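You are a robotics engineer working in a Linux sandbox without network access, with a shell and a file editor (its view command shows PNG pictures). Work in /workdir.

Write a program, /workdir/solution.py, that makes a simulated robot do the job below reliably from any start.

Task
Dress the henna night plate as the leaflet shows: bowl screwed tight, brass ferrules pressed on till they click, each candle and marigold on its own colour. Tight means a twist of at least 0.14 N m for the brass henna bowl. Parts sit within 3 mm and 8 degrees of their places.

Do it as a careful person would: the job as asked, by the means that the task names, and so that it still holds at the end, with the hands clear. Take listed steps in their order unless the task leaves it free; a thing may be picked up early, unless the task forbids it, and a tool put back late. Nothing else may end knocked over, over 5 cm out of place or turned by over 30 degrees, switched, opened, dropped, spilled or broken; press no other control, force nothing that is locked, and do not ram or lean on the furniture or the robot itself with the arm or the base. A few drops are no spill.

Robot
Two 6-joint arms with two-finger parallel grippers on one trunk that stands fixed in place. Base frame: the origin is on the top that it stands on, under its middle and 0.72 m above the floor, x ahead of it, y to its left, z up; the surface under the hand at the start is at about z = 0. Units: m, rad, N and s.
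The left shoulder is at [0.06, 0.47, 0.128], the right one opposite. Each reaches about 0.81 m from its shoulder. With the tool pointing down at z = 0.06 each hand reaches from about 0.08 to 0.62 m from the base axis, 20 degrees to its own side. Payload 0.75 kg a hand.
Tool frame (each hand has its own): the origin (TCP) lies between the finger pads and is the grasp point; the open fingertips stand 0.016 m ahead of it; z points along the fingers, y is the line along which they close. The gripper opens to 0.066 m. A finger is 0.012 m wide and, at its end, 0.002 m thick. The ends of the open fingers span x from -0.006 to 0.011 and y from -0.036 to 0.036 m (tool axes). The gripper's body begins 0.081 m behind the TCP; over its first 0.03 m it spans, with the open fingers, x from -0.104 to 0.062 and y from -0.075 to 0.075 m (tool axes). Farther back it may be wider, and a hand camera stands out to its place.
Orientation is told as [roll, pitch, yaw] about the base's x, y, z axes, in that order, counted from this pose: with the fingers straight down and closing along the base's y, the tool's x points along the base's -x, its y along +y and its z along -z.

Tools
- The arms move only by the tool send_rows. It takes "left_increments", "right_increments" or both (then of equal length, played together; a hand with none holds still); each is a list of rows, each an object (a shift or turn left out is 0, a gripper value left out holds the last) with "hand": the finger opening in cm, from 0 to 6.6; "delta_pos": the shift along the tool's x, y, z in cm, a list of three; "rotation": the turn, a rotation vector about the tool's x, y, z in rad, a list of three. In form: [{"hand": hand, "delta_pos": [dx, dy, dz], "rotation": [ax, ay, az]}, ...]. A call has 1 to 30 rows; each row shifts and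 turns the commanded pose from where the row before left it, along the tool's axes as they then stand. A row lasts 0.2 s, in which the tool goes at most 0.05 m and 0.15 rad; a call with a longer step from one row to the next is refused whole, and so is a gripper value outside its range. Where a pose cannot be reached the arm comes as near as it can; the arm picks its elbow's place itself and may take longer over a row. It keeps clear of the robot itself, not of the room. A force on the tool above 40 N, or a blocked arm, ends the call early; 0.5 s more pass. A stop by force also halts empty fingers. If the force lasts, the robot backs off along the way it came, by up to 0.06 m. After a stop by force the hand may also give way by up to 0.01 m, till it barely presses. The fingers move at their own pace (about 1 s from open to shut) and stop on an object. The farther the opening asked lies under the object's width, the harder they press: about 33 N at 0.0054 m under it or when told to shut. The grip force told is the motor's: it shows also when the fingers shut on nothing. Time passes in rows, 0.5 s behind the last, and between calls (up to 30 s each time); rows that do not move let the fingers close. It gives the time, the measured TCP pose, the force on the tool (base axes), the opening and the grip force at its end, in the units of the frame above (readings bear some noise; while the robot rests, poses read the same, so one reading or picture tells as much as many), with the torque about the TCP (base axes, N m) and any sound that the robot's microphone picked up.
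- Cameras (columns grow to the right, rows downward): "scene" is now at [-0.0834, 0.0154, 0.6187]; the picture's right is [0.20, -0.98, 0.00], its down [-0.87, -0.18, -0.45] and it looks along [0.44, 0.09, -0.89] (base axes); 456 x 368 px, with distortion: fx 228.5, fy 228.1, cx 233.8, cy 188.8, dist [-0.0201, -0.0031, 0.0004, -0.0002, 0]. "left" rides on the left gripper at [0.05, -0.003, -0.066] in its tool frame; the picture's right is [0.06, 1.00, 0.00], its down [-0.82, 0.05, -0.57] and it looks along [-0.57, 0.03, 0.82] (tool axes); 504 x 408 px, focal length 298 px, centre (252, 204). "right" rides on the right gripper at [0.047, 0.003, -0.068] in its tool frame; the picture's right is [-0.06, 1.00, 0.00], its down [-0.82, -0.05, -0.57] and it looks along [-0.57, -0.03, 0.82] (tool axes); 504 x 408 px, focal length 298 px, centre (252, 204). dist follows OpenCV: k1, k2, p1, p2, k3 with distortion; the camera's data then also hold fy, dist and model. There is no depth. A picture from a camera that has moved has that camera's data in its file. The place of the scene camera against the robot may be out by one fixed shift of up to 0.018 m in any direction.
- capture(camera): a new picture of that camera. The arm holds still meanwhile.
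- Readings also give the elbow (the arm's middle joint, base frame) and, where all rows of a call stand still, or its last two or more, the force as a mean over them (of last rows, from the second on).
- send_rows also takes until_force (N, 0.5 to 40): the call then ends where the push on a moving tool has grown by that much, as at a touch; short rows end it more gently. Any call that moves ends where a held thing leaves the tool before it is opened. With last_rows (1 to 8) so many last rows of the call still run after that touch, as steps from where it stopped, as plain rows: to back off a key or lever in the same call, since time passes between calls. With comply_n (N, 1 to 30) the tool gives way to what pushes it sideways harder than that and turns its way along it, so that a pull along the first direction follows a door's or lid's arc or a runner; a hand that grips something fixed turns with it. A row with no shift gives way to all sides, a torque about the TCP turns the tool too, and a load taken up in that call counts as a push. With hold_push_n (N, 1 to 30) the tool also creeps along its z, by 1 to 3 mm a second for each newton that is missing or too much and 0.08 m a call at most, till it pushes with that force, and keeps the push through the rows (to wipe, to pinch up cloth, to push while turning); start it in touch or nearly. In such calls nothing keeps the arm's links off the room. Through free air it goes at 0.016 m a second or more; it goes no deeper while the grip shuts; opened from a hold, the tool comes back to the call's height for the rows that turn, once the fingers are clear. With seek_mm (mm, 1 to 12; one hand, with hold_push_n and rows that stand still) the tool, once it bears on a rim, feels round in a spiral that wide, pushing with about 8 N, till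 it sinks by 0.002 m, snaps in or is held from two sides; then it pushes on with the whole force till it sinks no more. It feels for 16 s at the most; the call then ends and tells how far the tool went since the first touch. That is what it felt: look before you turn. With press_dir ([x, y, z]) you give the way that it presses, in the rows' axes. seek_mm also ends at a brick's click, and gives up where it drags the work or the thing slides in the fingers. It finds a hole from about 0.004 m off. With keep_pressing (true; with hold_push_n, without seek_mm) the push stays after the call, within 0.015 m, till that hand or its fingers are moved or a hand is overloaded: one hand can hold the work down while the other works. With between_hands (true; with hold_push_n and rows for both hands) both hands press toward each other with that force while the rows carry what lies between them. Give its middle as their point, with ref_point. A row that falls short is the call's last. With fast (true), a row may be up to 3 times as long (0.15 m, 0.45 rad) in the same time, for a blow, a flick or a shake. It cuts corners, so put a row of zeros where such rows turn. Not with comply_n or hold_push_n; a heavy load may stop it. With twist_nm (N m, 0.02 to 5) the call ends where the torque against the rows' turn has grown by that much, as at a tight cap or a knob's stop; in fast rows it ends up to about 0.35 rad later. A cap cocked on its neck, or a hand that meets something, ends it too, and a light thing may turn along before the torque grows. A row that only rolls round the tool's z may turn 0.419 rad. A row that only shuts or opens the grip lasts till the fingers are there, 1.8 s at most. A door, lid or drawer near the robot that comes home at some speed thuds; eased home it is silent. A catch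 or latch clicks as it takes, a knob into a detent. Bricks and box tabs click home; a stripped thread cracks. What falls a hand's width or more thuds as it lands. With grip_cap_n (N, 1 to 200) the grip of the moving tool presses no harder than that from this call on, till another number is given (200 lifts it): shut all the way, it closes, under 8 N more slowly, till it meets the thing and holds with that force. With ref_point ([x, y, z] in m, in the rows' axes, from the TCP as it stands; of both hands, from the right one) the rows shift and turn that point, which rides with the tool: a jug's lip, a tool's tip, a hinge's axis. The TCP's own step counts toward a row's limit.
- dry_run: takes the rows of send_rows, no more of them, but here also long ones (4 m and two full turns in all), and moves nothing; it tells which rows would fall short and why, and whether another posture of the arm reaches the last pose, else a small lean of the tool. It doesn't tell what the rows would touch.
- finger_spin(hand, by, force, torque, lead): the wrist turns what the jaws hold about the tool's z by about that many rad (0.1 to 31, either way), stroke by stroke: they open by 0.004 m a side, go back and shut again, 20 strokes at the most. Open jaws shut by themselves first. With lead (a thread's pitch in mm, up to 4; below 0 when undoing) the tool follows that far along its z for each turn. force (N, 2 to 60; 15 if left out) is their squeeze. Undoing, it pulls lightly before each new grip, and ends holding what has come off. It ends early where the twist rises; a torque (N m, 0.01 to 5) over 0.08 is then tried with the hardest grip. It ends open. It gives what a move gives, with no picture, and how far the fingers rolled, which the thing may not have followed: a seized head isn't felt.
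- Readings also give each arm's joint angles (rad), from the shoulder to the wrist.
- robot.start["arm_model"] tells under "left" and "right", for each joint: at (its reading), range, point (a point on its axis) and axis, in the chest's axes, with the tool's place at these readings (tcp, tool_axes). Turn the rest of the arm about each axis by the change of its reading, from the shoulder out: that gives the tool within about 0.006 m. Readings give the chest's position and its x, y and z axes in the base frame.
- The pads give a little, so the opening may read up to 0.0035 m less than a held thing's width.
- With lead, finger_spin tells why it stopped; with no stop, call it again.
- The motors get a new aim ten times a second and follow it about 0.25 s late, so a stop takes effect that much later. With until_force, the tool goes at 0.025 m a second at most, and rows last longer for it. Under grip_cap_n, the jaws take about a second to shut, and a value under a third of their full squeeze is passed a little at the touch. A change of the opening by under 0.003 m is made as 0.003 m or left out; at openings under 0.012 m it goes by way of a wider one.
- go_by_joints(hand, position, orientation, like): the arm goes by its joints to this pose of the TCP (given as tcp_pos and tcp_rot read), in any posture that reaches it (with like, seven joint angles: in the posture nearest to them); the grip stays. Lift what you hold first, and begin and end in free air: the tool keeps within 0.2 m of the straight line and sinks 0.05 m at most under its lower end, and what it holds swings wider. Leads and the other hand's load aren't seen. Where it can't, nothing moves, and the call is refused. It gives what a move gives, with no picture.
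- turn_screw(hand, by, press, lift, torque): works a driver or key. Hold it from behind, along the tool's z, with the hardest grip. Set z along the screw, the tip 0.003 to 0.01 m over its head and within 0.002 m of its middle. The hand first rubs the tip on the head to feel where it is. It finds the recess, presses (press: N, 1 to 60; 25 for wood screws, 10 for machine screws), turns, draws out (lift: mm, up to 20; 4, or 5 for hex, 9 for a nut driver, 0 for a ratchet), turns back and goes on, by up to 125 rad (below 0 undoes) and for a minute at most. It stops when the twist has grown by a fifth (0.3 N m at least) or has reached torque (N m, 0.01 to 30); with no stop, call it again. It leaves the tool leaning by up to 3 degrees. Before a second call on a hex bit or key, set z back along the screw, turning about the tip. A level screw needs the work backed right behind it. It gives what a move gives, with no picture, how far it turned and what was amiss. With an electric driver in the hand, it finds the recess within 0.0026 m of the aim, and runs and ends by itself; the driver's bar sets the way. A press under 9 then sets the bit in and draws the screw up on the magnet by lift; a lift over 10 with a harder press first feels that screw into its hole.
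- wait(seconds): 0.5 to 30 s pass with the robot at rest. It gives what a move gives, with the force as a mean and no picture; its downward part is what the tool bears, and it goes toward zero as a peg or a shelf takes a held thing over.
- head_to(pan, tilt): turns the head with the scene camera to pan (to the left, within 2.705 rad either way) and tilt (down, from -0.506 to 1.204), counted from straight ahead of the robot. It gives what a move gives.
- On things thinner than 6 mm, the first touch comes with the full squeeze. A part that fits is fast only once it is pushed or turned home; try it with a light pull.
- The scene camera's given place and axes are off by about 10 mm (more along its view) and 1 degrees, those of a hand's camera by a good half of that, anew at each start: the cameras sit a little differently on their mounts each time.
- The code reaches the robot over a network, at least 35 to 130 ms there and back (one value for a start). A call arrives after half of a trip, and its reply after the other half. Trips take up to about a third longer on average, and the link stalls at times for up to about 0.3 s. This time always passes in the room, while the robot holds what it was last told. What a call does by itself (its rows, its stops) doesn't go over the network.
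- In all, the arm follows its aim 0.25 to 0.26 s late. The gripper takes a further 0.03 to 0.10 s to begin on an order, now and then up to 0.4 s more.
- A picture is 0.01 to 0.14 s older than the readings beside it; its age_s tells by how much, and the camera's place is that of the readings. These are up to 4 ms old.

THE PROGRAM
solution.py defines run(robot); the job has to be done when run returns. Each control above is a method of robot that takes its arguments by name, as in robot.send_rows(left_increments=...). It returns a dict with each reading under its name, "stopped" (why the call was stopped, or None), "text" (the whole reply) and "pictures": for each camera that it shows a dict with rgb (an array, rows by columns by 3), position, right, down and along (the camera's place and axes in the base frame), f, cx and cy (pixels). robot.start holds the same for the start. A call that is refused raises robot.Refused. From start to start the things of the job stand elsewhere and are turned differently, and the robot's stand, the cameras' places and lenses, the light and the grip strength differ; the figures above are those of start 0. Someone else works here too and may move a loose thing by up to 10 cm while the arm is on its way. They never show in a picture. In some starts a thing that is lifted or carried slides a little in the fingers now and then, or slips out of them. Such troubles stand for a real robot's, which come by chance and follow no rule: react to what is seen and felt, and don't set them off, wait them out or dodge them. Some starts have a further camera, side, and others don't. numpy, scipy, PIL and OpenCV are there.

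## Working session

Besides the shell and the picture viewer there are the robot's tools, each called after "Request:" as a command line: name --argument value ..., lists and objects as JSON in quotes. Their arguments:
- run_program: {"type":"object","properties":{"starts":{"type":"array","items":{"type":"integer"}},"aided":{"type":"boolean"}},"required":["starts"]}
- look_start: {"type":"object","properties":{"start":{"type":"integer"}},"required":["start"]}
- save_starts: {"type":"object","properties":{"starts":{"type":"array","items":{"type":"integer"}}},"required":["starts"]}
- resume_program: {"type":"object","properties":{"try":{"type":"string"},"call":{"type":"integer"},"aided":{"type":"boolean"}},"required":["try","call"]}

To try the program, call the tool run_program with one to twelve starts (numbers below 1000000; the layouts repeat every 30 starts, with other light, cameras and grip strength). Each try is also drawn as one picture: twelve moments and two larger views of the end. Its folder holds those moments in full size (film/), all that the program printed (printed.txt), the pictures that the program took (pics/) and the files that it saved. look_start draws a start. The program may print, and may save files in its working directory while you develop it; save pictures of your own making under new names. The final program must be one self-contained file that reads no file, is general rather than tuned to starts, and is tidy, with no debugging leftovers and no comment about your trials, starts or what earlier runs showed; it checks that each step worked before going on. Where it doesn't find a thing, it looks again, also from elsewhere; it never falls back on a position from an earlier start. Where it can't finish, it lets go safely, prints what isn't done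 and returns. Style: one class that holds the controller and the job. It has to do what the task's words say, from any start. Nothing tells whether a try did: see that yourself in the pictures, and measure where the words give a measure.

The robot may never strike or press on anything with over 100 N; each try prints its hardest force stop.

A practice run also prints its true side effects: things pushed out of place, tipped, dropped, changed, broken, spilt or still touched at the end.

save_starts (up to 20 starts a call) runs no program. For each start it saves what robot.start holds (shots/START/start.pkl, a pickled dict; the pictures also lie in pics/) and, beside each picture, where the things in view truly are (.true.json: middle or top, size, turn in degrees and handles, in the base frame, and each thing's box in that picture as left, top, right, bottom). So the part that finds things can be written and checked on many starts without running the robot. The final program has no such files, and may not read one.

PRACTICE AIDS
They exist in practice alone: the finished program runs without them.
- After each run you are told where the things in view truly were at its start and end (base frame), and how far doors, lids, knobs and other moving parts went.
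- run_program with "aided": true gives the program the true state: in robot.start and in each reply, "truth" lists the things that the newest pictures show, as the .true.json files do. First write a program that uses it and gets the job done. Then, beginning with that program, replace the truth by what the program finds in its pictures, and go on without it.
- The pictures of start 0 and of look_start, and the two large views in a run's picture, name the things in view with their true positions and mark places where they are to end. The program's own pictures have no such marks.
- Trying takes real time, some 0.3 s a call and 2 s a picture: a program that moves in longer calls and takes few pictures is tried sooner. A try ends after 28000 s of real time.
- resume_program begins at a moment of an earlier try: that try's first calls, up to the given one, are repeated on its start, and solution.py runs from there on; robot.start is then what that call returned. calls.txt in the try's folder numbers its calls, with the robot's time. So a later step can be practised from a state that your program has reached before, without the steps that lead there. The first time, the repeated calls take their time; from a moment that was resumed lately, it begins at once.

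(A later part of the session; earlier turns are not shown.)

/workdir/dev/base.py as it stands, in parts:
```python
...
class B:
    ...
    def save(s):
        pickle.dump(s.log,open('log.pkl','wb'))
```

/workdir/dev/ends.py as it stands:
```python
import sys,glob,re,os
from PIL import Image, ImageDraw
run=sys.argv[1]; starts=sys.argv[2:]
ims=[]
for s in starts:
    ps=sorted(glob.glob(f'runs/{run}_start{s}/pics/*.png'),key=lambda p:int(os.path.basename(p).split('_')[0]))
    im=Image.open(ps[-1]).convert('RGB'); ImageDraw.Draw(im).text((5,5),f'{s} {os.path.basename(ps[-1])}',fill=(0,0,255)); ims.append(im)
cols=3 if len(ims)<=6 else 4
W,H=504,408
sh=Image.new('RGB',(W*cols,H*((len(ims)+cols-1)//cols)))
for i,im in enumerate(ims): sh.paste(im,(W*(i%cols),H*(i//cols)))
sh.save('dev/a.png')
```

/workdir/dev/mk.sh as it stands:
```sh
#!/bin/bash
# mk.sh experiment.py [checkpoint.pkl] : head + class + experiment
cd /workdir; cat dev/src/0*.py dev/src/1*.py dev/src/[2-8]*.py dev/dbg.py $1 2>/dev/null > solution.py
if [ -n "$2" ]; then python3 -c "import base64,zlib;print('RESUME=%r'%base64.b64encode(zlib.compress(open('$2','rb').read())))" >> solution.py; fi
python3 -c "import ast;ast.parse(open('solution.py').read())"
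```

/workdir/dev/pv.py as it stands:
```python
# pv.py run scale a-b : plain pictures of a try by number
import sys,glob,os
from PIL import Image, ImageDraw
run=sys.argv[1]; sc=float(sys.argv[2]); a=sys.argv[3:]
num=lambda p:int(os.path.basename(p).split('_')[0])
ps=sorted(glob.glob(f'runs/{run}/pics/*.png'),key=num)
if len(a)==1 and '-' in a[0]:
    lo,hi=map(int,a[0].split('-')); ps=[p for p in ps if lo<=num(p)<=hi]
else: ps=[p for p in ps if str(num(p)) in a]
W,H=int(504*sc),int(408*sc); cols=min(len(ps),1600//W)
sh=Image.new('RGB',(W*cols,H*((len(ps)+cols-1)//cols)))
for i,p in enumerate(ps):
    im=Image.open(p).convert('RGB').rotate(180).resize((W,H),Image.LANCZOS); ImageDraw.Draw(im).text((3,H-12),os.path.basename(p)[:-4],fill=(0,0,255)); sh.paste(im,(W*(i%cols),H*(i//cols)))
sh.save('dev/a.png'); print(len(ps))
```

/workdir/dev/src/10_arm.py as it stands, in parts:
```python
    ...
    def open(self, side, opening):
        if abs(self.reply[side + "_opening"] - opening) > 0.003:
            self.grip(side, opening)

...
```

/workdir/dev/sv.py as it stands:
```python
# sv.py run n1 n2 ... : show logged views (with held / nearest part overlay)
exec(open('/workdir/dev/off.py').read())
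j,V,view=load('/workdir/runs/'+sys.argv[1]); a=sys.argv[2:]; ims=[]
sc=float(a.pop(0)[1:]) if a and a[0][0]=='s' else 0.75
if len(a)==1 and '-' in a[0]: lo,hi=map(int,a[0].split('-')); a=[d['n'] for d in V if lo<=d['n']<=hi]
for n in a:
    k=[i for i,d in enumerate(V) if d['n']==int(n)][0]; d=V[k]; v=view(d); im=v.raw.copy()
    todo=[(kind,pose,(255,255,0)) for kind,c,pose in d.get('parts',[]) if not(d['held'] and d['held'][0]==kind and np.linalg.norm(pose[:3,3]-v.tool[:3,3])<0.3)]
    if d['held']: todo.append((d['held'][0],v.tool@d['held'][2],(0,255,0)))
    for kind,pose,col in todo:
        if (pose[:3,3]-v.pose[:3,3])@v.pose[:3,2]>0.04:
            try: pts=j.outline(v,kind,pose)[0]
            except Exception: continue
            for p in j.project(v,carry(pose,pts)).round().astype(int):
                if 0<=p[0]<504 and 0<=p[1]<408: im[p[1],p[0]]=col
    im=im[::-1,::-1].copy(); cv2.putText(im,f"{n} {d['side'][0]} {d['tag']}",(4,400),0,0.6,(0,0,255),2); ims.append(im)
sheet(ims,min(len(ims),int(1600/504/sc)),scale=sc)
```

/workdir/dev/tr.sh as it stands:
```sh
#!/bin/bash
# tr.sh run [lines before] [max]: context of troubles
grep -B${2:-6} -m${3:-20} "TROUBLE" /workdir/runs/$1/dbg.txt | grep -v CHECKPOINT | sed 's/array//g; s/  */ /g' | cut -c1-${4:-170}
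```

View /workdir/dev/a.png

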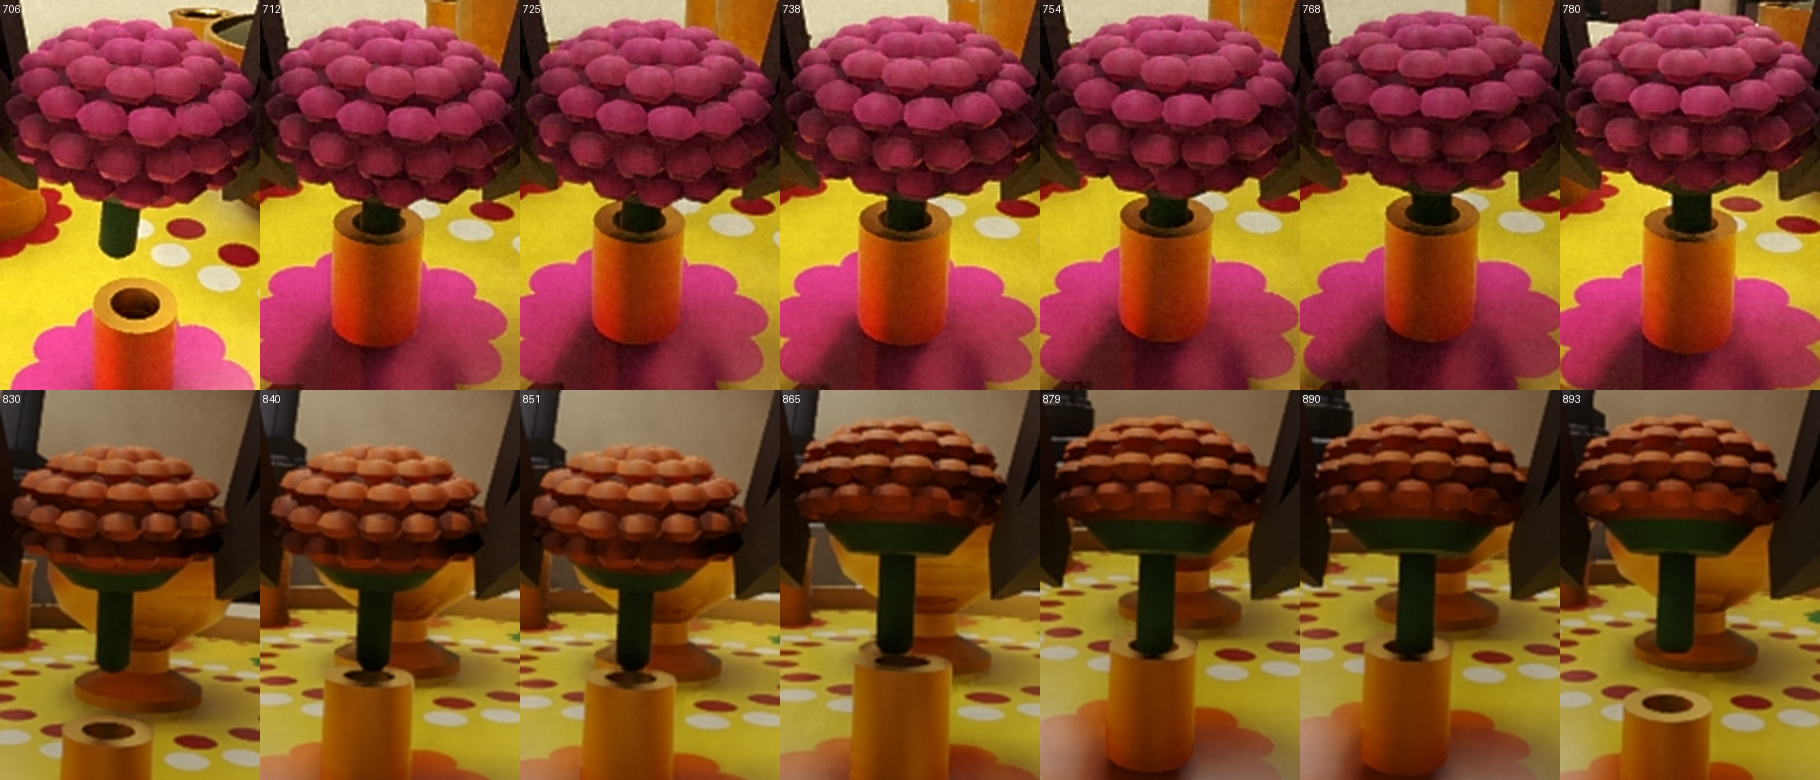

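```bash
cd /workdir && sed -n 50,96p dev/src/70_fit.py | grep -n "self\.\(say\|state\|rel\)" ; grep -A26 -m1 "plan marigold" runs/033_start24/dbg.txt | sed 's/array//g; s/  */ /g' | cut -c1-200; cat dev/full.py; sed -n 1,200p dev/dbg.py | grep -n "def "
```

```text
11:            self.rel(side, place, "z%.1f" % (1000 * aim))
30:                self.rel(side, place, "over")
35:                self.rel(side, place, "seek")
41:            self.rel(side, place, "sunk")
#526 t818 plan marigold pink ('left', np.int64(30), False) 0.22 None
#530 t824 standing marigold [-0.5 -0. 0.7] [ 0.0071 -0.0022 1. ] q 0.68 col 0.55 low 0.0004
#531 t826 at l [411.8 413.3 31.7] roll 1.54 F [-5.2, 2.5, 1.4] M [0.07, 0.15, 0.15] op 0.048 0.1 
#532 t828 shut l [412.1 413.5 31.8] roll 1.53 F [-5.4, 1.8, 0.6] M [-0.12, 0.03, 0.04] op 0.0314 16.2 
#534 t829 held marigold [3.5 0.4 6.8] [-0.508 0.016 -0.861] q 0.59 op 0.0314
#537 t837 held marigold [3.5 0.4 6.8] [-0.506 0.015 -0.862] q 0.61 op 0.0314
#537 t837 plate [ 0.2 -1. -0.1] moved 1.7 22
#538 t839 over rel [-0.6 -0.1 24.6] [-0.2 -0.1] F [0.6, -0.6, 3.2] 
#539 t839 plate [-0.4 0.3 0.3] moved 0.6 14
#542 t841 over rel [ 0. 0. 19.9] [-0.1 0.1] F [5.5, -5.4, -2.9] 
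#543 t842 z17.3 rel [-1. -0.8 17.7] [ 0. -0.2] F [1.6, -1.4, 3.0] 
#544 t843 z14.6 rel [-0.5 0. 15.6] [ 0.2 -0.2] F [1.4, -1.7, 3.8] 
#545 t844 z12.0 rel [-0.4 -0. 12.8] [ 0.3 -0.2] F [-0.4, -0.4, 3.1] 
#546 t845 z10.0 rel [-0.8 0.1 10.7] [ 0.3 -0.1] F [0.0, -1.0, 3.3] 
#547 t846 z7.2 rel [-0.5 0.2 7.7] [ 0.3 -0.2] F [0.6, -1.0, 3.2] 
#548 t846 z4.3 rel [-0.9 0.2 4.9] [ 0.3 -0.1] F [0.2, -1.0, 3.2] 
#549 t847 z1.5 rel [-1. -0. 2.7] [ 0.3 -0.3] F [0.1, -1.2, 4.4] 
#550 t847 plate [ 0.7 -0.4 -0.1] moved 0.8 15
#550 t847 sunk rel [-0.3 -0.4 2.9] [ 0.3 -0.2] F [0.1, -1.2, 4.4] 
#553 t850 plate [-0.3 0.1 -0.2] moved 0.5 37
#553 t850 standing marigold [ 0.6 -4.2 -1.8] [ 0.0059 -0.0519 0.9986] q 0.61 col 0.82 low 0.0040
#553 t850 seated marigold [-0.8 2.8 -1.8] [ 0.3 -3. ]
#553 t850 CHECKPOINT secure marigold
#553 t850 CHECKPOINT fitted marigold
#560 t858 inspect marigold pink [0.3384 0.2407 0.0267] -> [0.3384 0.2406 0.0255] [ 0.0006 -0.0028 1. ] q 0.48 ([0.334, 0.244, 0.018], 131.0, 0)
#560 t858 plan marigold pink ('left', np.int64(30), False) 1.23 None
#564 t869 standing marigold [-0.6 0.1 0.4] [0.0025 0.0004 1. ] q 0.65 col 0.87 low 0.0009
@guarded
def run(j):
    if RESUME: j.recover()
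    j.work(); j.say('END')
7:    def __init__(s,robot):
17:    def get_ready(s):
19:    def survey(s):
21:    def recover(s):
23:    def checkpoint(s,name=''):
28:    def say(s,*a): print('#%d t%.0f'%(s.ncall,s.reply['t']),*a,file=s.out,flush=True)
29:    def call(s,name,**k):
34:    def look(s,side):
39:    def follow(s,side,path,touching=False,fine=False):
43:    def dump(s):
46:    def state(s,side,tag=''):
49:    def rel(j,s,place,tag=''):
52:    def true(s,name,near):
56:def guarded(f):
57:    def run(robot):
```

```bash
cd /workdir && cat > dev/t33.py <<'E'
import re,glob,sys,collections
rows=[]
for f in sorted(sum((glob.glob(f'runs/{r}_start*/dbg.txt') for r in sys.argv[1:]),[])):
    cur=None
    for l in open(f):
        m=re.search(r'#(\d+) .* plan (\w+) (\w+) \(\'(\w+)\', (?:np.int64\()?(-?\d+)',l)
        if m: cur=dict(f=f.split('/')[1],n=int(m[1]),kind=m[2],side=m[4],ang=int(m[5]),tries=0,tr=''); rows.append(cur)
        if cur is None: continue
        if ' sunk rel' in l: cur['tries']+=1
        if 'TROUBLE' in l: cur['tr']=l.split('TROUBLE')[1].strip()[:40]; cur=None
d=collections.defaultdict(list)
for r in rows:
    if r['tries']: d[r['kind'],r['ang']].append(r['tries'])
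for k in sorted(d): print(k,len(d[k]),sorted(collections.Counter(d[k]).items()))
for r in rows:
    if r['tries']>2: print(r)
E
python3 dev/t33.py 030 032 033
```

```text
('bowl', 0) 24 [(1, 24)]
('candle', -20) 2 [(1, 1), (6, 1)]
('candle', 20) 77 [(1, 63), (2, 12), (3, 2)]
('candle', 30) 12 [(1, 6), (2, 3), (3, 2), (4, 1)]
('candle', 40) 3 [(1, 1), (2, 1), (6, 1)]
('candle', 50) 6 [(1, 5), (2, 1)]
('ferrule', 0) 3 [(1, 3)]
('ferrule', 10) 2 [(1, 1), (2, 1)]
('ferrule', 20) 87 [(1, 82), (2, 5)]
('ferrule', 30) 4 [(1, 4)]
('marigold', -40) 2 [(2, 1), (3, 1)]
('marigold', 20) 1 [(5, 1)]
('marigold', 30) 82 [(1, 66), (2, 15), (4, 1)]
('marigold', 40) 5 [(1, 4), (2, 1)]
('marigold', 50) 2 [(1, 1), (2, 1)]
{'f': '030_start11', 'n': 863, 'kind': 'candle', 'side': 'right', 'ang': 30, 'tries': 3, 'tr': ''}
{'f': '030_start15', 'n': 527, 'kind': 'marigold', 'side': 'left', 'ang': 20, 'tries': 5, 'tr': ''}
{'f': '030_start15', 'n': 634, 'kind': 'candle', 'side': 'right', 'ang': 20, 'tries': 3, 'tr': ''}
{'f': '032_start17', 'n': 532, 'kind': 'marigold', 'side': 'left', 'ang': -40, 'tries': 3, 'tr': ''}
{'f': '032_start19', 'n': 691, 'kind': 'candle', 'side': 'left', 'ang': 40, 'tries': 6, 'tr': "the candle doesn't go into its place"}
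{'f': '032_start21', 'n': 706, 'kind': 'candle', 'side': 'right', 'ang': -20, 'tries': 6, 'tr': "the candle doesn't go into its place"}
{'f': '032_start22', 'n': 683, 'kind': 'candle', 'side': 'right', 'ang': 20, 'tries': 3, 'tr': ''}
{'f': '033_start21', 'n': 816, 'kind': 'candle', 'side': 'right', 'ang': 30, 'tries': 3, 'tr': ''}
{'f': '033_start24', 'n': 735, 'kind': 'candle', 'side': 'right', 'ang': 30, 'tries': 4, 'tr': ''}
{'f': '033_start27', 'n': 702, 'kind': 'marigold', 'side': 'right', 'ang': 30, 'tries': 4, 'tr': ''}
```

```bash
cd /workdir && cp solution.py dev/final_034.py && cp -r dev/src dev/src_034 && sed -n 52,70p dev/dbg.py && dev/mk.sh dev/full.py
```

```text
    def true(s,name,near):
        c=[t for t in s.truth or [] if name in t['name']]
        if not c: return None
        t=min(c,key=lambda t:np.linalg.norm(np.array(t['centre'])-near[:3])); return t['centre'],t['yaw'],t['tilt']
def guarded(f):
    def run(robot):
        j=Dbg(robot)
        try: f(j)
        except Exception: j.say(traceback.format_exc()); print('EXC',traceback.format_exc()[-300:])
        finally: j.dump()
    return run
```

Request:
run_program --starts '[40,41,42,43,44,45,46,47,48,49]'

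```text
start 40: the program ran to its end; ended at 1315 s after 906 calls; force stops 0; side effects: none; picture: runs/035_start40/film.png
truly, at the start (base frame, m): henna night plate middle [0.276, 0.019, 0.011], turned -171.0 degrees; candle middle [0.385, -0.195, 0.039], turned 180.0 degrees; plastic marigold middle [0.23, 0.399, 0.018], turned 12.0 degrees; candle middle [0.445, -0.195, 0.039], turned 180.0 degrees; plastic marigold middle [0.111, 0.231, 0.018], turned -156.0 degrees; candle middle [0.385, -0.255, 0.039], turned 180.0 degrees; plastic marigold middle [0.172, 0.219, 0.018], turned 15.0 degrees; candle middle [0.445, -0.255, 0.039], turned 180.0 degrees; plastic marigold middle [0.447, 0.222, 0.018], turned -174.0 degrees; brass henna bowl middle [0.427, 0.302, 0.025], turned -159.0 degrees; candle ferrule middle [0.218, -0.194, 0.013], turned 64.0 degrees; candle ferrule middle [0.471, -0.361, 0.013], turned -104.0 degrees; candle ferrule middle [0.297, -0.218, 0.013], turned -177.0 degrees; candle ferrule middle [0.277, -0.279, 0.013], turned -57.0 degrees; leaflet middle [0.617, 0.038, 0.133], turned -88.0 degrees; lac bangle middle [0.32, -0.445, 0.006], turned -90.0 degrees
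truly, at the end (base frame, m): henna night plate middle [0.263, 0.024, 0.011], turned -173.0 degrees; candle middle [0.21, -0.044, 0.058], turned -149.0 degrees; plastic marigold middle [0.351, 0.034, 0.024], turned 131.0 degrees; candle middle [0.195, 0.077, 0.058], turned -163.0 degrees; plastic marigold middle [0.253, 0.111, 0.024], turned 129.0 degrees; candle middle [0.316, 0.092, 0.058], turned -108.0 degrees; plastic marigold middle [0.175, 0.014, 0.024], turned 36.0 degrees; candle middle [0.33, -0.029, 0.058], turned -145.0 degrees; plastic marigold middle [0.273, -0.063, 0.024], turned 151.0 degrees; brass henna bowl middle [0.263, 0.024, 0.029], turned 166.0 degrees; candle ferrule middle [0.33, -0.029, 0.021], turned -33.0 degrees; candle ferrule middle [0.316, 0.092, 0.021], turned -55.0 degrees; candle ferrule middle [0.21, -0.043, 0.021], turned -82.0 degrees; candle ferrule middle [0.196, 0.077, 0.021], turned 9.0 degrees; lac bangle middle [0.32, -0.445, 0.006], turned -90.0 degrees; lac bangle middle [0.225, -0.445, 0.006], turned -90.0 degrees
Trying again: the ferrule isn't properly in the hand
The plate is dressed.

start 41: the program ran to its end; ended at 1556 s after 1033 calls; force stops 0; side effects: none; picture: runs/035_start41/film.png
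truly, at the start (base frame, m): henna night plate middle [0.305, 0.125, 0.011], turned -90.0 degrees; candle middle [0.385, -0.095, 0.039], turned 180.0 degrees; plastic marigold middle [0.043, 0.315, 0.018], turned 53.0 degrees; candle middle [0.445, -0.095, 0.039], turned 180.0 degrees; plastic marigold middle [0.125, 0.227, 0.018], turned -117.0 degrees; candle middle [0.385, -0.155, 0.039], turned 180.0 degrees; plastic marigold middle [0.287, 0.295, 0.018], turned -42.0 degrees; candle middle [0.445, -0.155, 0.039], turned 180.0 degrees; plastic marigold middle [0.31, 0.493, 0.018], turned 15.0 degrees; brass henna bowl middle [0.431, 0.327, 0.025], turned -94.0 degrees; candle ferrule middle [0.267, -0.192, 0.013], turned -74.0 degrees; candle ferrule middle [0.276, -0.052, 0.013], turned 143.0 degrees; candle ferrule middle [0.134, 0.045, 0.013], turned 145.0 degrees; candle ferrule middle [0.564, -0.146, 0.013], turned 62.0 degrees; leaflet middle [0.617, 0.123, 0.133], turned -87.0 degrees; lac bangle middle [0.32, -0.345, 0.006], turned -90.0 degrees
truly, at the end (base frame, m): henna night plate middle [0.302, 0.12, 0.011], turned -87.0 degrees; candle middle [0.238, 0.178, 0.058], turned -153.0 degrees; plastic marigold middle [0.298, 0.208, 0.024], turned -64.0 degrees; candle middle [0.244, 0.057, 0.058], turned -161.0 degrees; plastic marigold middle [0.214, 0.116, 0.024], turned -86.0 degrees; candle middle [0.365, 0.062, 0.058], turned -173.0 degrees; plastic marigold middle [0.306, 0.032, 0.024], turned 99.0 degrees; candle middle [0.36, 0.184, 0.058], turned -108.0 degrees; plastic marigold middle [0.39, 0.124, 0.024], turned 12.0 degrees; brass henna bowl middle [0.302, 0.12, 0.029], turned -131.0 degrees; candle ferrule middle [0.365, 0.062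, 0.021], turned -55.0 degrees; candle ferrule middle [0.239, 0.178, 0.021], turned 11.0 degrees; candle ferrule middle [0.36, 0.184, 0.021], turned -7.0 degrees; candle ferrule middle [0.244, 0.057, 0.021], turned -179.0 degrees; kara bangle middle [0.32, -0.44, 0.008], turned -90.0 degrees; lac bangle middle [0.225, -0.44, 0.006], turned -90.0 degrees
Trying again: the marigold doesn't sit in its place
The plate is dressed.

start 42: the program ran to its end; ended at 1187 s after 869 calls; force stops 0; side effects: none; picture: runs/035_start42/film.png
truly, at the start (base frame, m): henna night plate middle [0.264, 0.054, 0.011], turned -95.0 degrees; candle middle [0.385, -0.145, 0.039], turned 180.0 degrees; plastic marigold middle [0.305, 0.395, 0.018], turned 22.0 degrees; candle middle [0.445, -0.145, 0.039], turned 180.0 degrees; plastic marigold middle [0.44, 0.074, 0.018], turned -22.0 degrees; candle middle [0.385, -0.205, 0.039], turned 180.0 degrees; plastic marigold middle [0.369, 0.434, 0.018], turned 155.0 degrees; candle middle [0.445, -0.205, 0.039], turned 180.0 degrees; plastic marigold middle [0.431, 0.251, 0.018], turned 114.0 degrees; brass henna bowl middle [0.145, 0.272, 0.025], turned 132.0 degrees; candle ferrule middle [0.143, -0.201, 0.013], turned 83.0 degrees; candle ferrule middle [0.335, -0.326, 0.013], turned 10.0 degrees; candle ferrule middle [0.147, -0.272, 0.013], turned 113.0 degrees; candle ferrule middle [0.451, 0.004, 0.013], turned 177.0 degrees; leaflet middle [0.607, 0.13, 0.133], turned -91.0 degrees; lac bangle middle [0.32, -0.395, 0.006], turned -90.0 degrees
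truly, at the end (base frame, m): henna night plate middle [0.261, 0.06, 0.011], turned -94.0 degrees; candle middle [0.317, -0.006, 0.058], turned -164.0 degrees; plastic marigold middle [0.255, -0.028, 0.024], turned 123.0 degrees; candle middle [0.196, 0.004, 0.058], turned -139.0 degrees; plastic marigold middle [0.349, 0.053, 0.024], turned -177.0 degrees; candle middle [0.205, 0.125, 0.058], turned -129.0 degrees; plastic marigold middle [0.268, 0.147, 0.024], turned 112.0 degrees; candle middle [0.327, 0.115, 0.058], turned -109.0 degrees; plastic marigold middle [0.174, 0.066, 0.024], turned 179.0 degrees; brass henna bowl middle [0.261, 0.06, 0.029], turned 144.0 degrees; candle ferrule middle [0.317, -0.006, 0.021], turned 39.0 degrees; candle ferrule middle [0.327, 0.116, 0.021], turned -54.0 degrees; candle ferrule middle [0.205, 0.125, 0.021], turned 39.0 degrees; candle ferrule middle [0.196, 0.004, 0.021], turned 137.0 degrees; lac bangle middle [0.32, -0.395, 0.006], turned -90.0 degrees; lac bangle middle [0.225, -0.395, 0.006], turned -90.0 degrees
The plate is dressed.

start 43: the program ran to its end; ended at 1343 s after 896 calls; force stops 0; side effects: none; picture: runs/035_start43/film.png
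truly, at the start (base frame, m): henna night plate middle [0.286, -0.002, 0.011], turned -6.0 degrees; candle middle [0.385, -0.195, 0.039], turned 180.0 degrees; plastic marigold middle [0.372, 0.315, 0.018], turned -127.0 degrees; candle middle [0.445, -0.195, 0.039], turned 180.0 degrees; plastic marigold middle [0.224, 0.439, 0.018], turned 106.0 degrees; candle middle [0.385, -0.255, 0.039], turned 180.0 degrees; plastic marigold middle [0.256, 0.173, 0.018], turned 90.0 degrees; candle middle [0.445, -0.255, 0.039], turned 180.0 degrees; plastic marigold middle [0.463, 0.195, 0.018], turned -137.0 degrees; brass henna bowl middle [0.448, 0.303, 0.025], turned 164.0 degrees; candle ferrule middle [0.277, -0.227, 0.013], turned 164.0 degrees; candle ferrule middle [0.255, -0.168, 0.013], turned -177.0 degrees; candle ferrule middle [0.471, -0.078, 0.013], turned -92.0 degrees; candle ferrule middle [0.556, -0.232, 0.013], turned -161.0 degrees; leaflet middle [0.623, 0.102, 0.133], turned -90.0 degrees; lac bangle middle [0.32, -0.445, 0.006], turned -90.0 degrees
truly, at the end (base frame, m): henna night plate middle [0.273, 0.002, 0.011], turned -9.0 degrees; candle middle [0.204, -0.049, 0.058], turned -148.0 degrees; plastic marigold middle [0.187, 0.015, 0.024], turned -65.0 degrees; candle middle [0.324, -0.067, 0.058], turned -159.0 degrees; plastic marigold middle [0.26, -0.086, 0.024], turned -23.0 degrees; candle middle [0.343, 0.053, 0.058], turned -123.0 degrees; plastic marigold middle [0.36, -0.011, 0.024], turned 151.0 degrees; candle middle [0.222, 0.071, 0.058], turned -168.0 degrees; plastic marigold middle [0.286, 0.089, 0.024], turned -165.0 degrees; brass henna bowl middle [0.273, 0.002, 0.029], turned 120.0 degrees; candle ferrule middle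 [0.343, 0.053, 0.021], turned -55.0 degrees; candle ferrule middle [0.222, 0.071, 0.021], turned 27.0 degrees; candle ferrule middle [0.324, -0.067, 0.021], turned -80.0 degrees; candle ferrule middle [0.204, -0.049, 0.021], turned -94.0 degrees; lac bangle middle [0.32, -0.445, 0.006], turned -90.0 degrees; lac bangle middle [0.225, -0.445, 0.006], turned -90.0 degrees
Trying again: stopped in row 11 (right hand): the held thing left the tool; the commanded pose is now the measured one
The plate is dressed.

start 44: the program ran to its end; ended at 1384 s after 914 calls; force stops 0; side effects: none; picture: runs/035_start44/film.png
truly, at the start (base frame, m): henna night plate middle [0.312, 0.027, 0.011], turned -86.0 degrees; candle middle [0.385, -0.195, 0.039], turned 180.0 degrees; plastic marigold middle [0.125, -0.044, 0.018], turned -50.0 degrees; candle middle [0.445, -0.195, 0.039], turned 180.0 degrees; plastic marigold middle [0.368, 0.387, 0.018], turned -142.0 degrees; candle middle [0.385, -0.255, 0.039], turned 180.0 degrees; plastic marigold middle [0.122, 0.191, 0.018], turned 146.0 degrees; candle middle [0.445, -0.255, 0.039], turned 180.0 degrees; plastic marigold middle [0.372, 0.312, 0.018], turned -98.0 degrees; brass henna bowl middle [0.491, 0.324, 0.025], turned -67.0 degrees; candle ferrule middle [0.418, -0.147, 0.013], turned -8.0 degrees; candle ferrule middle [0.367, -0.362, 0.013], turned 179.0 degrees; candle ferrule middle [0.111, -0.23, 0.013], turned 76.0 degrees; candle ferrule middle [0.229, -0.141, 0.013], turned -173.0 degrees; leaflet middle [0.601, 0.042, 0.133], turned -85.0 degrees; lac bangle middle [0.32, -0.445, 0.006], turned -90.0 degrees
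truly, at the end (base frame, m): henna night plate middle [0.313, 0.021, 0.011], turned -86.0 degrees; candle middle [0.378, -0.036, 0.058], turned -161.0 degrees; plastic marigold middle [0.308, 0.109, 0.024], turned -30.0 degrees; candle middle [0.257, -0.043, 0.058], turned -151.0 degrees; plastic marigold middle [0.226, 0.015, 0.024], turned -169.0 degrees; candle middle [0.248, 0.078, 0.058], turned -146.0 degrees; plastic marigold middle [0.32, -0.066, 0.024], turned 164.0 degrees; candle middle [0.37, 0.086, 0.058], turned -101.0 degrees; plastic marigold middle [0.401, 0.027, 0.024], turned 161.0 degrees; brass henna bowl middle [0.313, 0.021, 0.029], turned -98.0 degrees; candle ferrule middle [0.257, -0.044, 0.021], turned 90.0 degrees; candle ferrule middle [0.249, 0.078, 0.021], turned 34.0 degrees; candle ferrule middle [0.37, 0.086, 0.021], turned 100.0 degrees; candle ferrule middle [0.378, -0.035, 0.021], turned -85.0 degrees; lac bangle middle [0.32, -0.445, 0.006], turned -90.0 degrees; lac bangle middle [0.225, -0.445, 0.006], turned -90.0 degrees
Trying again: the bowl isn't where it was
The plate is dressed.

start 45: the program ran to its end; ended at 1257 s after 900 calls; force stops 0; side effects: none; picture: runs/035_start45/film.png
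truly, at the start (base frame, m): henna night plate middle [0.226, 0.07, 0.011], turned 94.0 degrees; candle middle [0.385, -0.195, 0.039], turned 180.0 degrees; plastic marigold middle [0.414, 0.246, 0.018], turned 54.0 degrees; candle middle [0.445, -0.195, 0.039], turned 180.0 degrees; plastic marigold middle [0.117, 0.248, 0.018], turned -142.0 degrees; candle middle [0.385, -0.255, 0.039], turned 180.0 degrees; plastic marigold middle [0.348, 0.392, 0.018], turned 30.0 degrees; candle middle [0.445, -0.255, 0.039], turned 180.0 degrees; plastic marigold middle [0.404, 0.105, 0.018], turned -14.0 degrees; brass henna bowl middle [0.523, 0.294, 0.025], turned 62.0 degrees; candle ferrule middle [0.42, -0.013, 0.013], turned -118.0 degrees; candle ferrule middle [0.186, -0.163, 0.013], turned 27.0 degrees; candle ferrule middle [0.497, -0.351, 0.013], turned -147.0 degrees; candle ferrule middle [0.542, -0.277, 0.013], turned -144.0 degrees; leaflet middle [0.604, 0.025, 0.133], turned -90.0 degrees; lac bangle middle [0.32, -0.445, 0.006], turned -90.0 degrees
truly, at the end (base frame, m): henna night plate middle [0.219, 0.076, 0.011], turned 94.0 degrees; candle middle [0.284, 0.02, 0.058], turned -144.0 degrees; plastic marigold middle [0.212, 0.163, 0.024], turned -61.0 degrees; candle middle [0.163, 0.01, 0.058], turned -135.0 degrees; plastic marigold middle [0.307, 0.083, 0.024], turned 48.0 degrees; candle middle [0.154, 0.132, 0.058], turned -130.0 degrees; plastic marigold middle [0.226, -0.012, 0.024], turned 39.0 degrees; candle middle [0.275, 0.141, 0.058], turned -126.0 degrees; plastic marigold middle [0.131, 0.069, 0.024], turned -14.0 degrees; brass henna bowl middle [0.219, 0.076, 0.029], turned 32.0 degrees; candle ferrule middle [0.163, 0.01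, 0.021], turned -139.0 degrees; candle ferrule middle [0.154, 0.132, 0.021], turned 160.0 degrees; candle ferrule middle [0.285, 0.02, 0.021], turned 40.0 degrees; candle ferrule middle [0.275, 0.141, 0.021], turned -68.0 degrees; lac bangle middle [0.225, -0.445, 0.006], turned -90.0 degrees; lac bangle middle [0.32, -0.445, 0.006], turned -90.0 degrees
The plate is dressed.

start 46: the program ran to its end; ended at 1441 s after 952 calls; force stops 0; side effects: none; picture: runs/035_start46/film.png
truly, at the start (base frame, m): henna night plate middle [0.27, 0.01, 0.011], turned -93.0 degrees; candle middle [0.385, -0.195, 0.039], turned 180.0 degrees; plastic marigold middle [0.39, 0.198, 0.018], turned 92.0 degrees; candle middle [0.445, -0.195, 0.039], turned 180.0 degrees; plastic marigold middle [0.425, 0.371, 0.018], turned 123.0 degrees; candle middle [0.385, -0.255, 0.039], turned 180.0 degrees; plastic marigold middle [0.062, 0.198, 0.018], turned 176.0 degrees; candle middle [0.445, -0.255, 0.039], turned 180.0 degrees; plastic marigold middle [0.178, 0.38, 0.018], turned -134.0 degrees; brass henna bowl middle [0.281, 0.202, 0.025], turned 64.0 degrees; candle ferrule middle [0.255, -0.187, 0.013], turned -6.0 degrees; candle ferrule middle [0.122, -0.29, 0.013], turned -86.0 degrees; candle ferrule middle [0.318, -0.198, 0.013], turned -37.0 degrees; candle ferrule middle [0.59, -0.213, 0.013], turned 52.0 degrees; leaflet middle [0.601, 0.067, 0.133], turned -85.0 degrees; lac bangle middle [0.32, -0.445, 0.006], turned -90.0 degrees
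truly, at the end (base frame, m): henna night plate middle [0.27, 0.008, 0.011], turned -91.0 degrees; candle middle [0.21, 0.07, 0.058], turned -148.0 degrees; plastic marigold middle [0.272, 0.096, 0.024], turned 71.0 degrees; candle middle [0.332, 0.067, 0.058], turned -96.0 degrees; plastic marigold middle [0.182, 0.01, 0.024], turned 85.0 degrees; candle middle [0.329, -0.054, 0.058], turned -156.0 degrees; plastic marigold middle [0.268, -0.079, 0.024], turned -175.0 degrees; candle middle [0.207, -0.051, 0.058], turned -136.0 degrees; plastic marigold middle [0.357, 0.006, 0.024], turned -110.0 degrees; brass henna bowl middle [0.27, 0.008, 0.029], turned 52.0 degrees; candle ferrule middle [0.329, -0.054, 0.021], turned 108.0 degrees; candle ferrule middle [0.332, 0.067, 0.021], turned -27.0 degrees; candle ferrule middle [0.211, 0.07, 0.021], turned -126.0 degrees; candle ferrule middle [0.208, -0.051, 0.021], turned -160.0 degrees; lac bangle middle [0.32, -0.445, 0.006], turned -90.0 degrees; lac bangle middle [0.225, -0.445, 0.006], turned -90.0 degrees
Trying again: stopped in row 6 (right hand): the held thing left the tool; the commanded pose is now the measured one
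The plate is dressed.

start 47: the program ran to its end; ended at 1531 s after 994 calls; force stops 0; side effects: none; picture: runs/035_start47/film.png
truly, at the start (base frame, m): henna night plate middle [0.305, 0.075, 0.011], turned -90.0 degrees; candle middle [0.385, -0.145, 0.039], turned 180.0 degrees; plastic marigold middle [0.142, 0.204, 0.018], turned -37.0 degrees; candle middle [0.445, -0.145, 0.039], turned 180.0 degrees; plastic marigold middle [0.187, 0.424, 0.018], turned 77.0 degrees; candle middle [0.385, -0.205, 0.039], turned 180.0 degrees; plastic marigold middle [0.152, 0.311, 0.018], turned 40.0 degrees; candle middle [0.445, -0.205, 0.039], turned 180.0 degrees; plastic marigold middle [0.126, 0.103, 0.018], turned 172.0 degrees; brass henna bowl middle [0.457, 0.323, 0.025], turned -150.0 degrees; candle ferrule middle [0.473, -0.054, 0.013], turned -32.0 degrees; candle ferrule middle [0.2, -0.164, 0.013], turned -61.0 degrees; candle ferrule middle [0.314, -0.092, 0.013], turned -60.0 degrees; candle ferrule middle [0.55, -0.267, 0.013], turned 139.0 degrees; leaflet middle [0.612, 0.043, 0.133], turned -92.0 degrees; lac bangle middle [0.32, -0.395, 0.006], turned -90.0 degrees
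truly, at the end (base frame, m): henna night plate middle [0.302, 0.078, 0.011], turned -91.0 degrees; candle middle [0.362, 0.016, 0.058], turned -165.0 degrees; plastic marigold middle [0.303, 0.166, 0.024], turned -104.0 degrees; candle middle [0.24, 0.018, 0.058], turned -151.0 degrees; plastic marigold middle [0.39, 0.077, 0.024], turned 42.0 degrees; candle middle [0.242, 0.139, 0.058], turned -120.0 degrees; plastic marigold middle [0.301, -0.01, 0.024], turned 163.0 degrees; candle middle [0.363, 0.138, 0.058], turned -110.0 degrees; plastic marigold middle [0.214, 0.079, 0.024], turned 117.0 degrees; brass henna bowl middle [0.302, 0.078, 0.029], turned 169.0 degrees; candle ferrule middle [0.242, 0.139, 0.021], turned -95.0 degrees; candle ferrule middle [0.362, 0.016, 0.021], turned -87.0 degrees; candle ferrule middle [0.363, 0.138, 0.021], turned 74.0 degrees; candle ferrule middle [0.241, 0.018, 0.021], turned -95.0 degrees; lac bangle middle [0.32, -0.395, 0.006], turned -90.0 degrees; lac bangle middle [0.225, -0.395, 0.006], turned -90.0 degrees
The plate is dressed.

start 48: the program ran to its end; ended at 1322 s after 928 calls; force stops 0; side effects: none; picture: runs/035_start48/film.png
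truly, at the start (base frame, m): henna night plate middle [0.33, 0.087, 0.011], turned -93.0 degrees; candle middle [0.385, -0.095, 0.039], turned 180.0 degrees; plastic marigold middle [0.297, 0.54, 0.018], turned -64.0 degrees; candle middle [0.445, -0.095, 0.039], turned 180.0 degrees; plastic marigold middle [0.101, 0.159, 0.018], turned 128.0 degrees; candle middle [0.385, -0.155, 0.039], turned 180.0 degrees; plastic marigold middle [0.351, 0.286, 0.018], turned 2.0 degrees; candle middle [0.445, -0.155, 0.039], turned 180.0 degrees; plastic marigold middle [0.385, 0.406, 0.018], turned -157.0 degrees; brass henna bowl middle [0.382, 0.486, 0.025], turned 106.0 degrees; candle ferrule middle [0.229, -0.092, 0.013], turned -128.0 degrees; candle ferrule middle [0.054, 0.062, 0.013], turned 176.0 degrees; candle ferrule middle [0.157, -0.184, 0.013], turned -172.0 degrees; candle ferrule middle [0.309, -0.164, 0.013], turned 12.0 degrees; leaflet middle [0.602, 0.103, 0.133], turned -92.0 degrees; lac bangle middle [0.32, -0.345, 0.006], turned -90.0 degrees
truly, at the end (base frame, m): henna night plate middle [0.326, 0.096, 0.011], turned -91.0 degrees; candle middle [0.267, 0.159, 0.058], turned -156.0 degrees; plastic marigold middle [0.328, 0.184, 0.024], turned 150.0 degrees; candle middle [0.389, 0.155, 0.058], turned -180.0 degrees; plastic marigold middle [0.414, 0.094, 0.024], turned 112.0 degrees; candle middle [0.386, 0.034, 0.058], turned -172.0 degrees; plastic marigold middle [0.324, 0.008, 0.024], turned 126.0 degrees; candle middle [0.264, 0.037, 0.058], turned -149.0 degrees; plastic marigold middle [0.238, 0.098, 0.024], turned -105.0 degrees; brass henna bowl middle [0.326, 0.096, 0.029], turned 44.0 degrees; candle ferrule middle [0.386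, 0.034, 0.021], turned 9.0 degrees; candle ferrule middle [0.267, 0.158, 0.021], turned 103.0 degrees; candle ferrule middle [0.264, 0.037, 0.021], turned -78.0 degrees; candle ferrule middle [0.389, 0.155, 0.021], turned -95.0 degrees; kara bangle middle [0.32, -0.44, 0.008], turned -90.0 degrees; lac bangle middle [0.225, -0.44, 0.006], turned -90.0 degrees
The plate is dressed.

start 49: the program ran to its end; ended at 1336 s after 886 calls; force stops 0; side effects: none; picture: runs/035_start49/film.png
truly, at the start (base frame, m): henna night plate middle [0.305, 0.118, 0.011], turned -89.0 degrees; candle middle [0.385, -0.095, 0.039], turned 180.0 degrees; plastic marigold middle [0.448, 0.293, 0.018], turned -68.0 degrees; candle middle [0.445, -0.095, 0.039], turned 180.0 degrees; plastic marigold middle [0.401, 0.526, 0.018], turned -154.0 degrees; candle middle [0.385, -0.155, 0.039], turned 180.0 degrees; plastic marigold middle [0.267, 0.487, 0.018], turned -96.0 degrees; brass henna bowl middle [0.365, 0.409, 0.025], turned 20.0 degrees; candle ferrule middle [0.229, -0.246, 0.013], turned 66.0 degrees; candle ferrule middle [0.229, -0.077, 0.013], turned 70.0 degrees; leaflet middle [0.608, 0.116, 0.133], turned -86.0 degrees; lac bangle middle [0.32, -0.345, 0.006], turned -90.0 degrees; lac bangle middle [0.225, -0.345, 0.006], turned -90.0 degrees
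truly, at the end (base frame, m): henna night plate middle [0.301, 0.119, 0.011], turned -88.0 degrees; candle middle [0.238, 0.178, 0.058], turned -158.0 degrees; plastic marigold middle [0.298, 0.207, 0.024], turned -85.0 degrees; candle middle [0.359, 0.182, 0.058], turned 173.0 degrees; plastic marigold middle [0.213, 0.116, 0.024], turned 145.0 degrees; candle middle [0.364, 0.06, 0.058], turned 172.0 degrees; plastic marigold middle [0.305, 0.031, 0.024], turned 104.0 degrees; candle middle [0.242, 0.056, 0.058], turned -143.0 degrees; brass henna bowl middle [0.301, 0.119, 0.029], turned -17.0 degrees; candle ferrule middle [0.238, 0.177, 0.021], turned 133.0 degrees; candle ferrule middle [0.364, 0.061, 0.021], turned 58.0 degrees; candle ferrule middle [0.359, 0.182, 0.021], turned -133.0 degrees; candle ferrule middle [0.243, 0.056, 0.021], turned -47.0 degrees; kara bangle middle [0.32, -0.44, 0.008], turned -90.0 degrees; lac bangle middle [0.225, -0.44, 0.006], turned -90.0 degrees; lac bangle middle [0.32, -0.345, 0.006], turned -90.0 degrees
The plate is dressed.
```

```bash
cd /workdir && python3 dev/ends.py 035 40 41 42 43 44 45 46 47 48 49 && python3 - <<'E'
from PIL import Image
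im=Image.open('/workdir/dev/a.png'); im.resize((im.width*3//4,im.height*3//4),Image.LANCZOS).save('/workdir/dev/a.png')
E
for s in 40 41 44; do echo "== $s"; dev/tr.sh 035_start$s 5 3 150; done; python3 dev/t33.py 035; for s in 40 41 42 43 44 45 46 47 48 49; do grep -h "twist" runs/035_start$s/dbg.txt | tail -1 | cut -c1-140; done
```

```text
== 40
#244 t408 plan ferrule brass ('left', np.int64(20), False) 0.42 None
#250 t423 standing ferrule [0.2 0.4 0.7] [-0.0007 0.0069 1. ] q 0.78 col 0.70 low 0.0010
#252 t425 at l [ 116. -115.6 25.5] roll 0.18 F [-0.7, 9.9, 1.5] M [0.13, 0.02, 0.0] op 0.042 0.0 
#253 t426 shut l [ 115.8 -115.6 25.5] roll 0.18 F [-0.8, 7.9, 0.3] M [0.14, -0.01, 0.03] op 0.0258 28.0 
#255 t428 held ferrule [ 2.2 -0.2 8.9] [-0.301 0.016 -0.953] q 0.09 op 0.0258
#255 t428 TROUBLE the ferrule isn't properly in the hand
== 41
#732 t1164 plate [ 0.1 0.5 -0.1] moved 0.7 16
#732 t1164 sunk rel [-0.6 0.1 2.5] [-0.3 -0.3] F [2.7, 0.1, 3.9] 
#735 t1167 plate [-0. -0.5 -0.1] moved 1.1 26
#735 t1167 standing marigold [1.1 0.4 1.1] [-0.0047 -0.0097 0.9999] q 0.44 col 0.67 low 0.0072
#735 t1167 seated marigold [ 0.7 -1.2 1.1] [-0.3 -0.6]
#735 t1167 TROUBLE the marigold doesn't sit in its place
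== 44
#121 t189 inspect bowl brass [0.4835 0.3226 0.036 ] -> [0.4839 0.3229 0.0345] [-0.0053 0.0083 1. ] q 0.57 None
#121 t189 plan bowl brass ('left', np.int64(0), False) 0.0 None
#124 t195 standing bowl [-3.7 -1.4 1.1] [-0.0164 0.0062 0.9998] q 0.07 col 0.07 low 0.0012
#124 t195 TROUBLE the bowl isn't where it was
('bowl', 0) 10 [(1, 10)]
('candle', 20) 29 [(1, 21), (2, 7), (4, 1)]
('candle', 30) 9 [(1, 7), (2, 2)]
('candle', 40) 2 [(1, 1), (2, 1)]
('ferrule', 10) 4 [(1, 4)]
('ferrule', 20) 35 [(1, 34), (2, 1)]
('ferrule', 30) 1 [(1, 1)]
('marigold', 30) 38 [(1, 34), (2, 3), (3, 1)]
('marigold', 40) 1 [(1, 1)]
('marigold', 50) 1 [(1, 1)]
{'f': '035_start41', 'n': 823, 'kind': 'candle', 'side': 'right', 'ang': 20, 'tries': 4, 'tr': ''}
{'f': '035_start47', 'n': 775, 'kind': 'marigold', 'side': 'right', 'ang': 30, 'tries': 3, 'tr': ''}
#210 t346 twists [0.01 0.13 0.23 0.36]
#230 t356 twists [-0.03  0.14  0.24  0.24  0.22  0.26  0.22  0.25  0.24  0.23  0.22  0.29  0.44]
#215 t345 twists [0.05 0.08 0.22 0.27 0.32 0.34]
#210 t333 twists [-0.12 -0.04 -0.    0.17  0.3   0.46]
#221 t352 twists [0.01 0.18 0.23 0.4 ]
#231 t356 twists [-0.05  0.07  0.18  0.19  0.2   0.25  0.25  0.24  0.25  0.18  0.16  0.2   0.28  0.34]
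#203 t330 twists [0.01 0.14 0.24 0.4 ]
#210 t338 twists [0.02 0.22 0.36]
#227 t361 twists [-0.01  0.17  0.26  0.22  0.27  0.24  0.31  0.3   0.22  0.28  0.27  0.35]
#209 t353 twists [0.03 0.09 0.24 0.3  0.38]
```

View /workdir/dev/a.png

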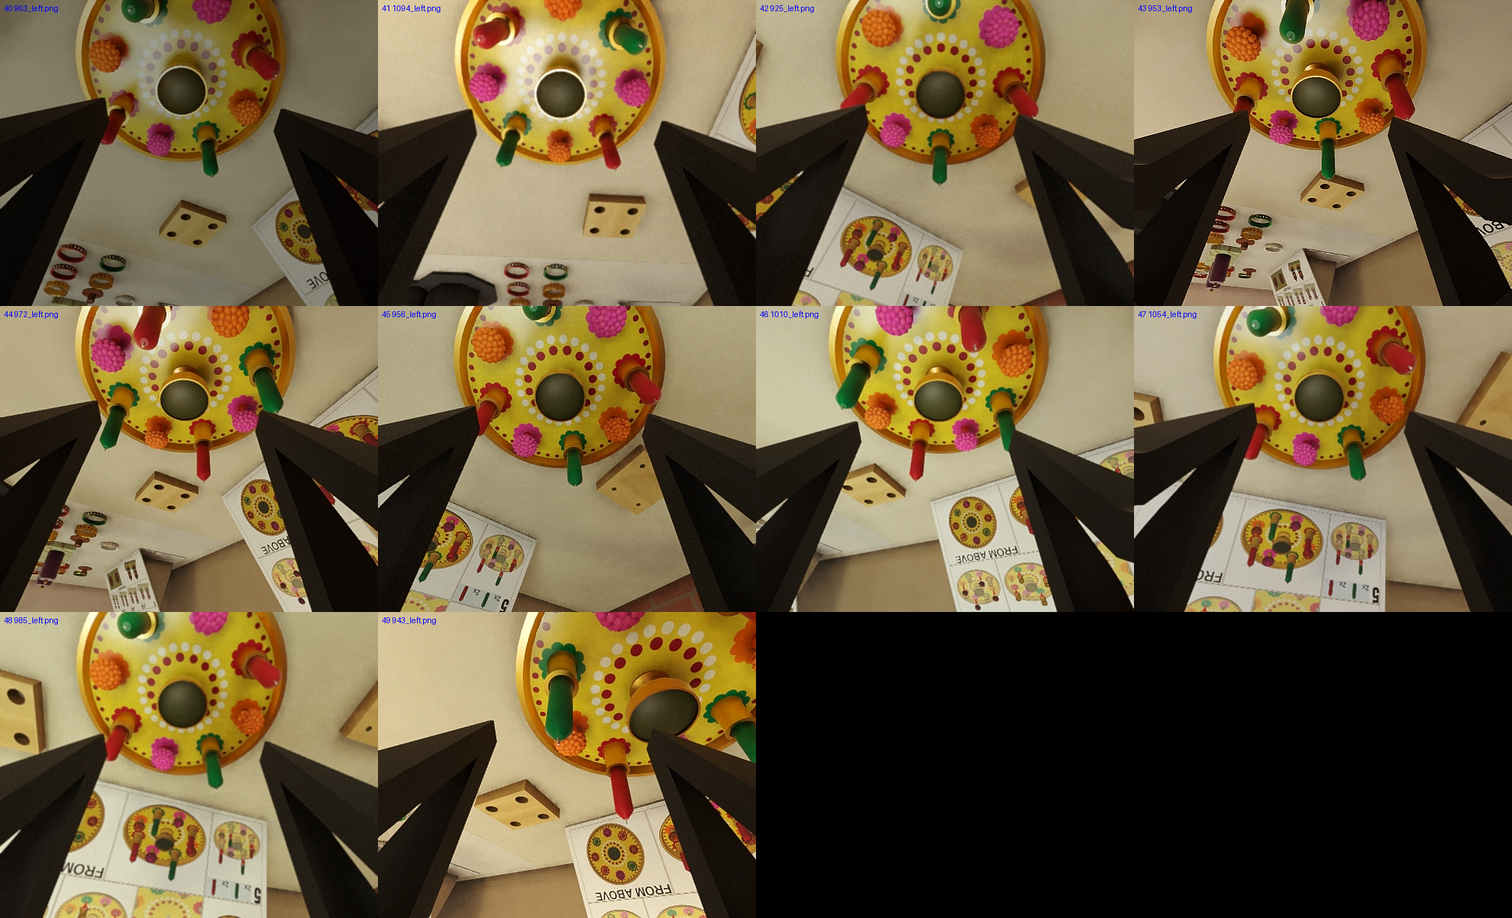

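```bash
cd /workdir && tail -14 runs/035_start49/dbg.txt | grep -v CHECKPOINT | sed 's/array//g; s/  */ /g' | cut -c1-170; grep -A14 "#255 t428 TROUBLE" runs/035_start40/dbg.txt | grep -v CHECKPOINT | sed 's/array//g; s/  */ /g' | cut -c1-170; python3 dev/sv.py 035_start40 s0.75 250-262; cp dev/a.png /tmp/a1.png; python3 dev/pv.py 035_start49 0.6 925-945; python3 - <<'E'
from PIL import Image
a=Image.open('/tmp/a1.png'); b=Image.open('/workdir/dev/a.png')
s=Image.new('RGB',(max(a.width,b.width),a.height+b.height)); s.paste(a,(0,0)); s.paste(b,(0,a.height)); s.save('/workdir/dev/a.png')
E
```

```text
#872 t1314 plate [-0.3 0. -0.2] moved 0.4 50
#872 t1314 standing candle [-0.3 1.4 -0.5] [ 0.0013 -0.0047 1. ] q 0.18 col 0.01 low 0.0182
#875 t1317 plate [-0.1 0.3 0.2] moved 0.4 41
#875 t1317 standing candle [ 0. 1. -0.1] [-0.0056 -0.0168 0.9998] q 0.59 col 0.50 low 0.0186
#875 t1317 seated candle [ 1.7 -0.3 -0.1] [-0.3 -1. ]
#878 t1324 plate [-0.1 0.2 0.2] moved 0.4 60
#878 t1324 standing candle [ 0.3 0.7 -0.2] [-0.0212 -0.0207 0.9996] q 0.41 col 0.45 low 0.0187
#878 t1324 seated candle [ 1.5 -1.2 -0.2] [-1.2 -1.2]
#878 t1324 doubtful candle green
#884 t1332 inspect candle green [0.2403 0.0548 0.059 ] -> [0.2398 0.0544 0.0582] [ 0.0046 -0.0044 1. ] q 0.55 None
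#884 t1332 RECOVER
#886 t1336 END
#255 t428 TROUBLE the ferrule isn't properly in the hand
#255 t428 RECOVER
#260 t433 held ferrule [ 1.9 -0.3 8.7] [-0.284 0.011 -0.959] q 0.10 op 0.0251
#261 t434 near l foot [ 116.2 -121.3 22.3] roll 0.18 F [-0.2, 2.2, 16.1] M [0.27, 0.02, 0.02] op 0.0249 28.0 
#262 t437 down l foot [ 117. -125.3 19.8] roll 0.19 F [-0.7, 10.6, 17.9] M [-0.25, 0.0, 0.08] op 0.0248 28.3 
#273 t455 inspect ferrule brass [ 0.1169 -0.1244 0.0367] -> [ 0.1178 -0.1273 0.0171] [0.0032 0.0024 1. ] q 0.53 None
#273 t455 openness [-0.39 0.11] 0.72
#279 t461 inspect ferrule brass [ 0.1178 -0.1273 0.0171] -> [ 0.118 -0.1275 0.0168] [ 0.0024 -0.0022 1. ] q 0.47 None
#279 t461 openness [0.25 0.37] 1.34
#279 t461 plan ferrule brass ('left', np.int64(20), False) 0.42 None
#284 t474 standing ferrule [-0. 0.3 1.2] [-0.0023 0.0049 1. ] q 0.78 col 0.71 low 0.0009
#287 t478 at l [ 119.1 -126. 22.7] roll 0.19 F [0.4, -1.9, 3.5] M [0.18, 0.07, 0.01] op 0.0419 0.0 
#288 t479 shut l [ 118.8 -125.2 20.7] roll 0.19 F [0.1, 4.5, 2.0] M [-0.22, 0.03, 0.02] op 0.0253 28.2 
#290 t480 held ferrule [-0.8 0.4 3.5] [-0.344 0.01 -0.939] q 0.83 op 0.0253
6
```

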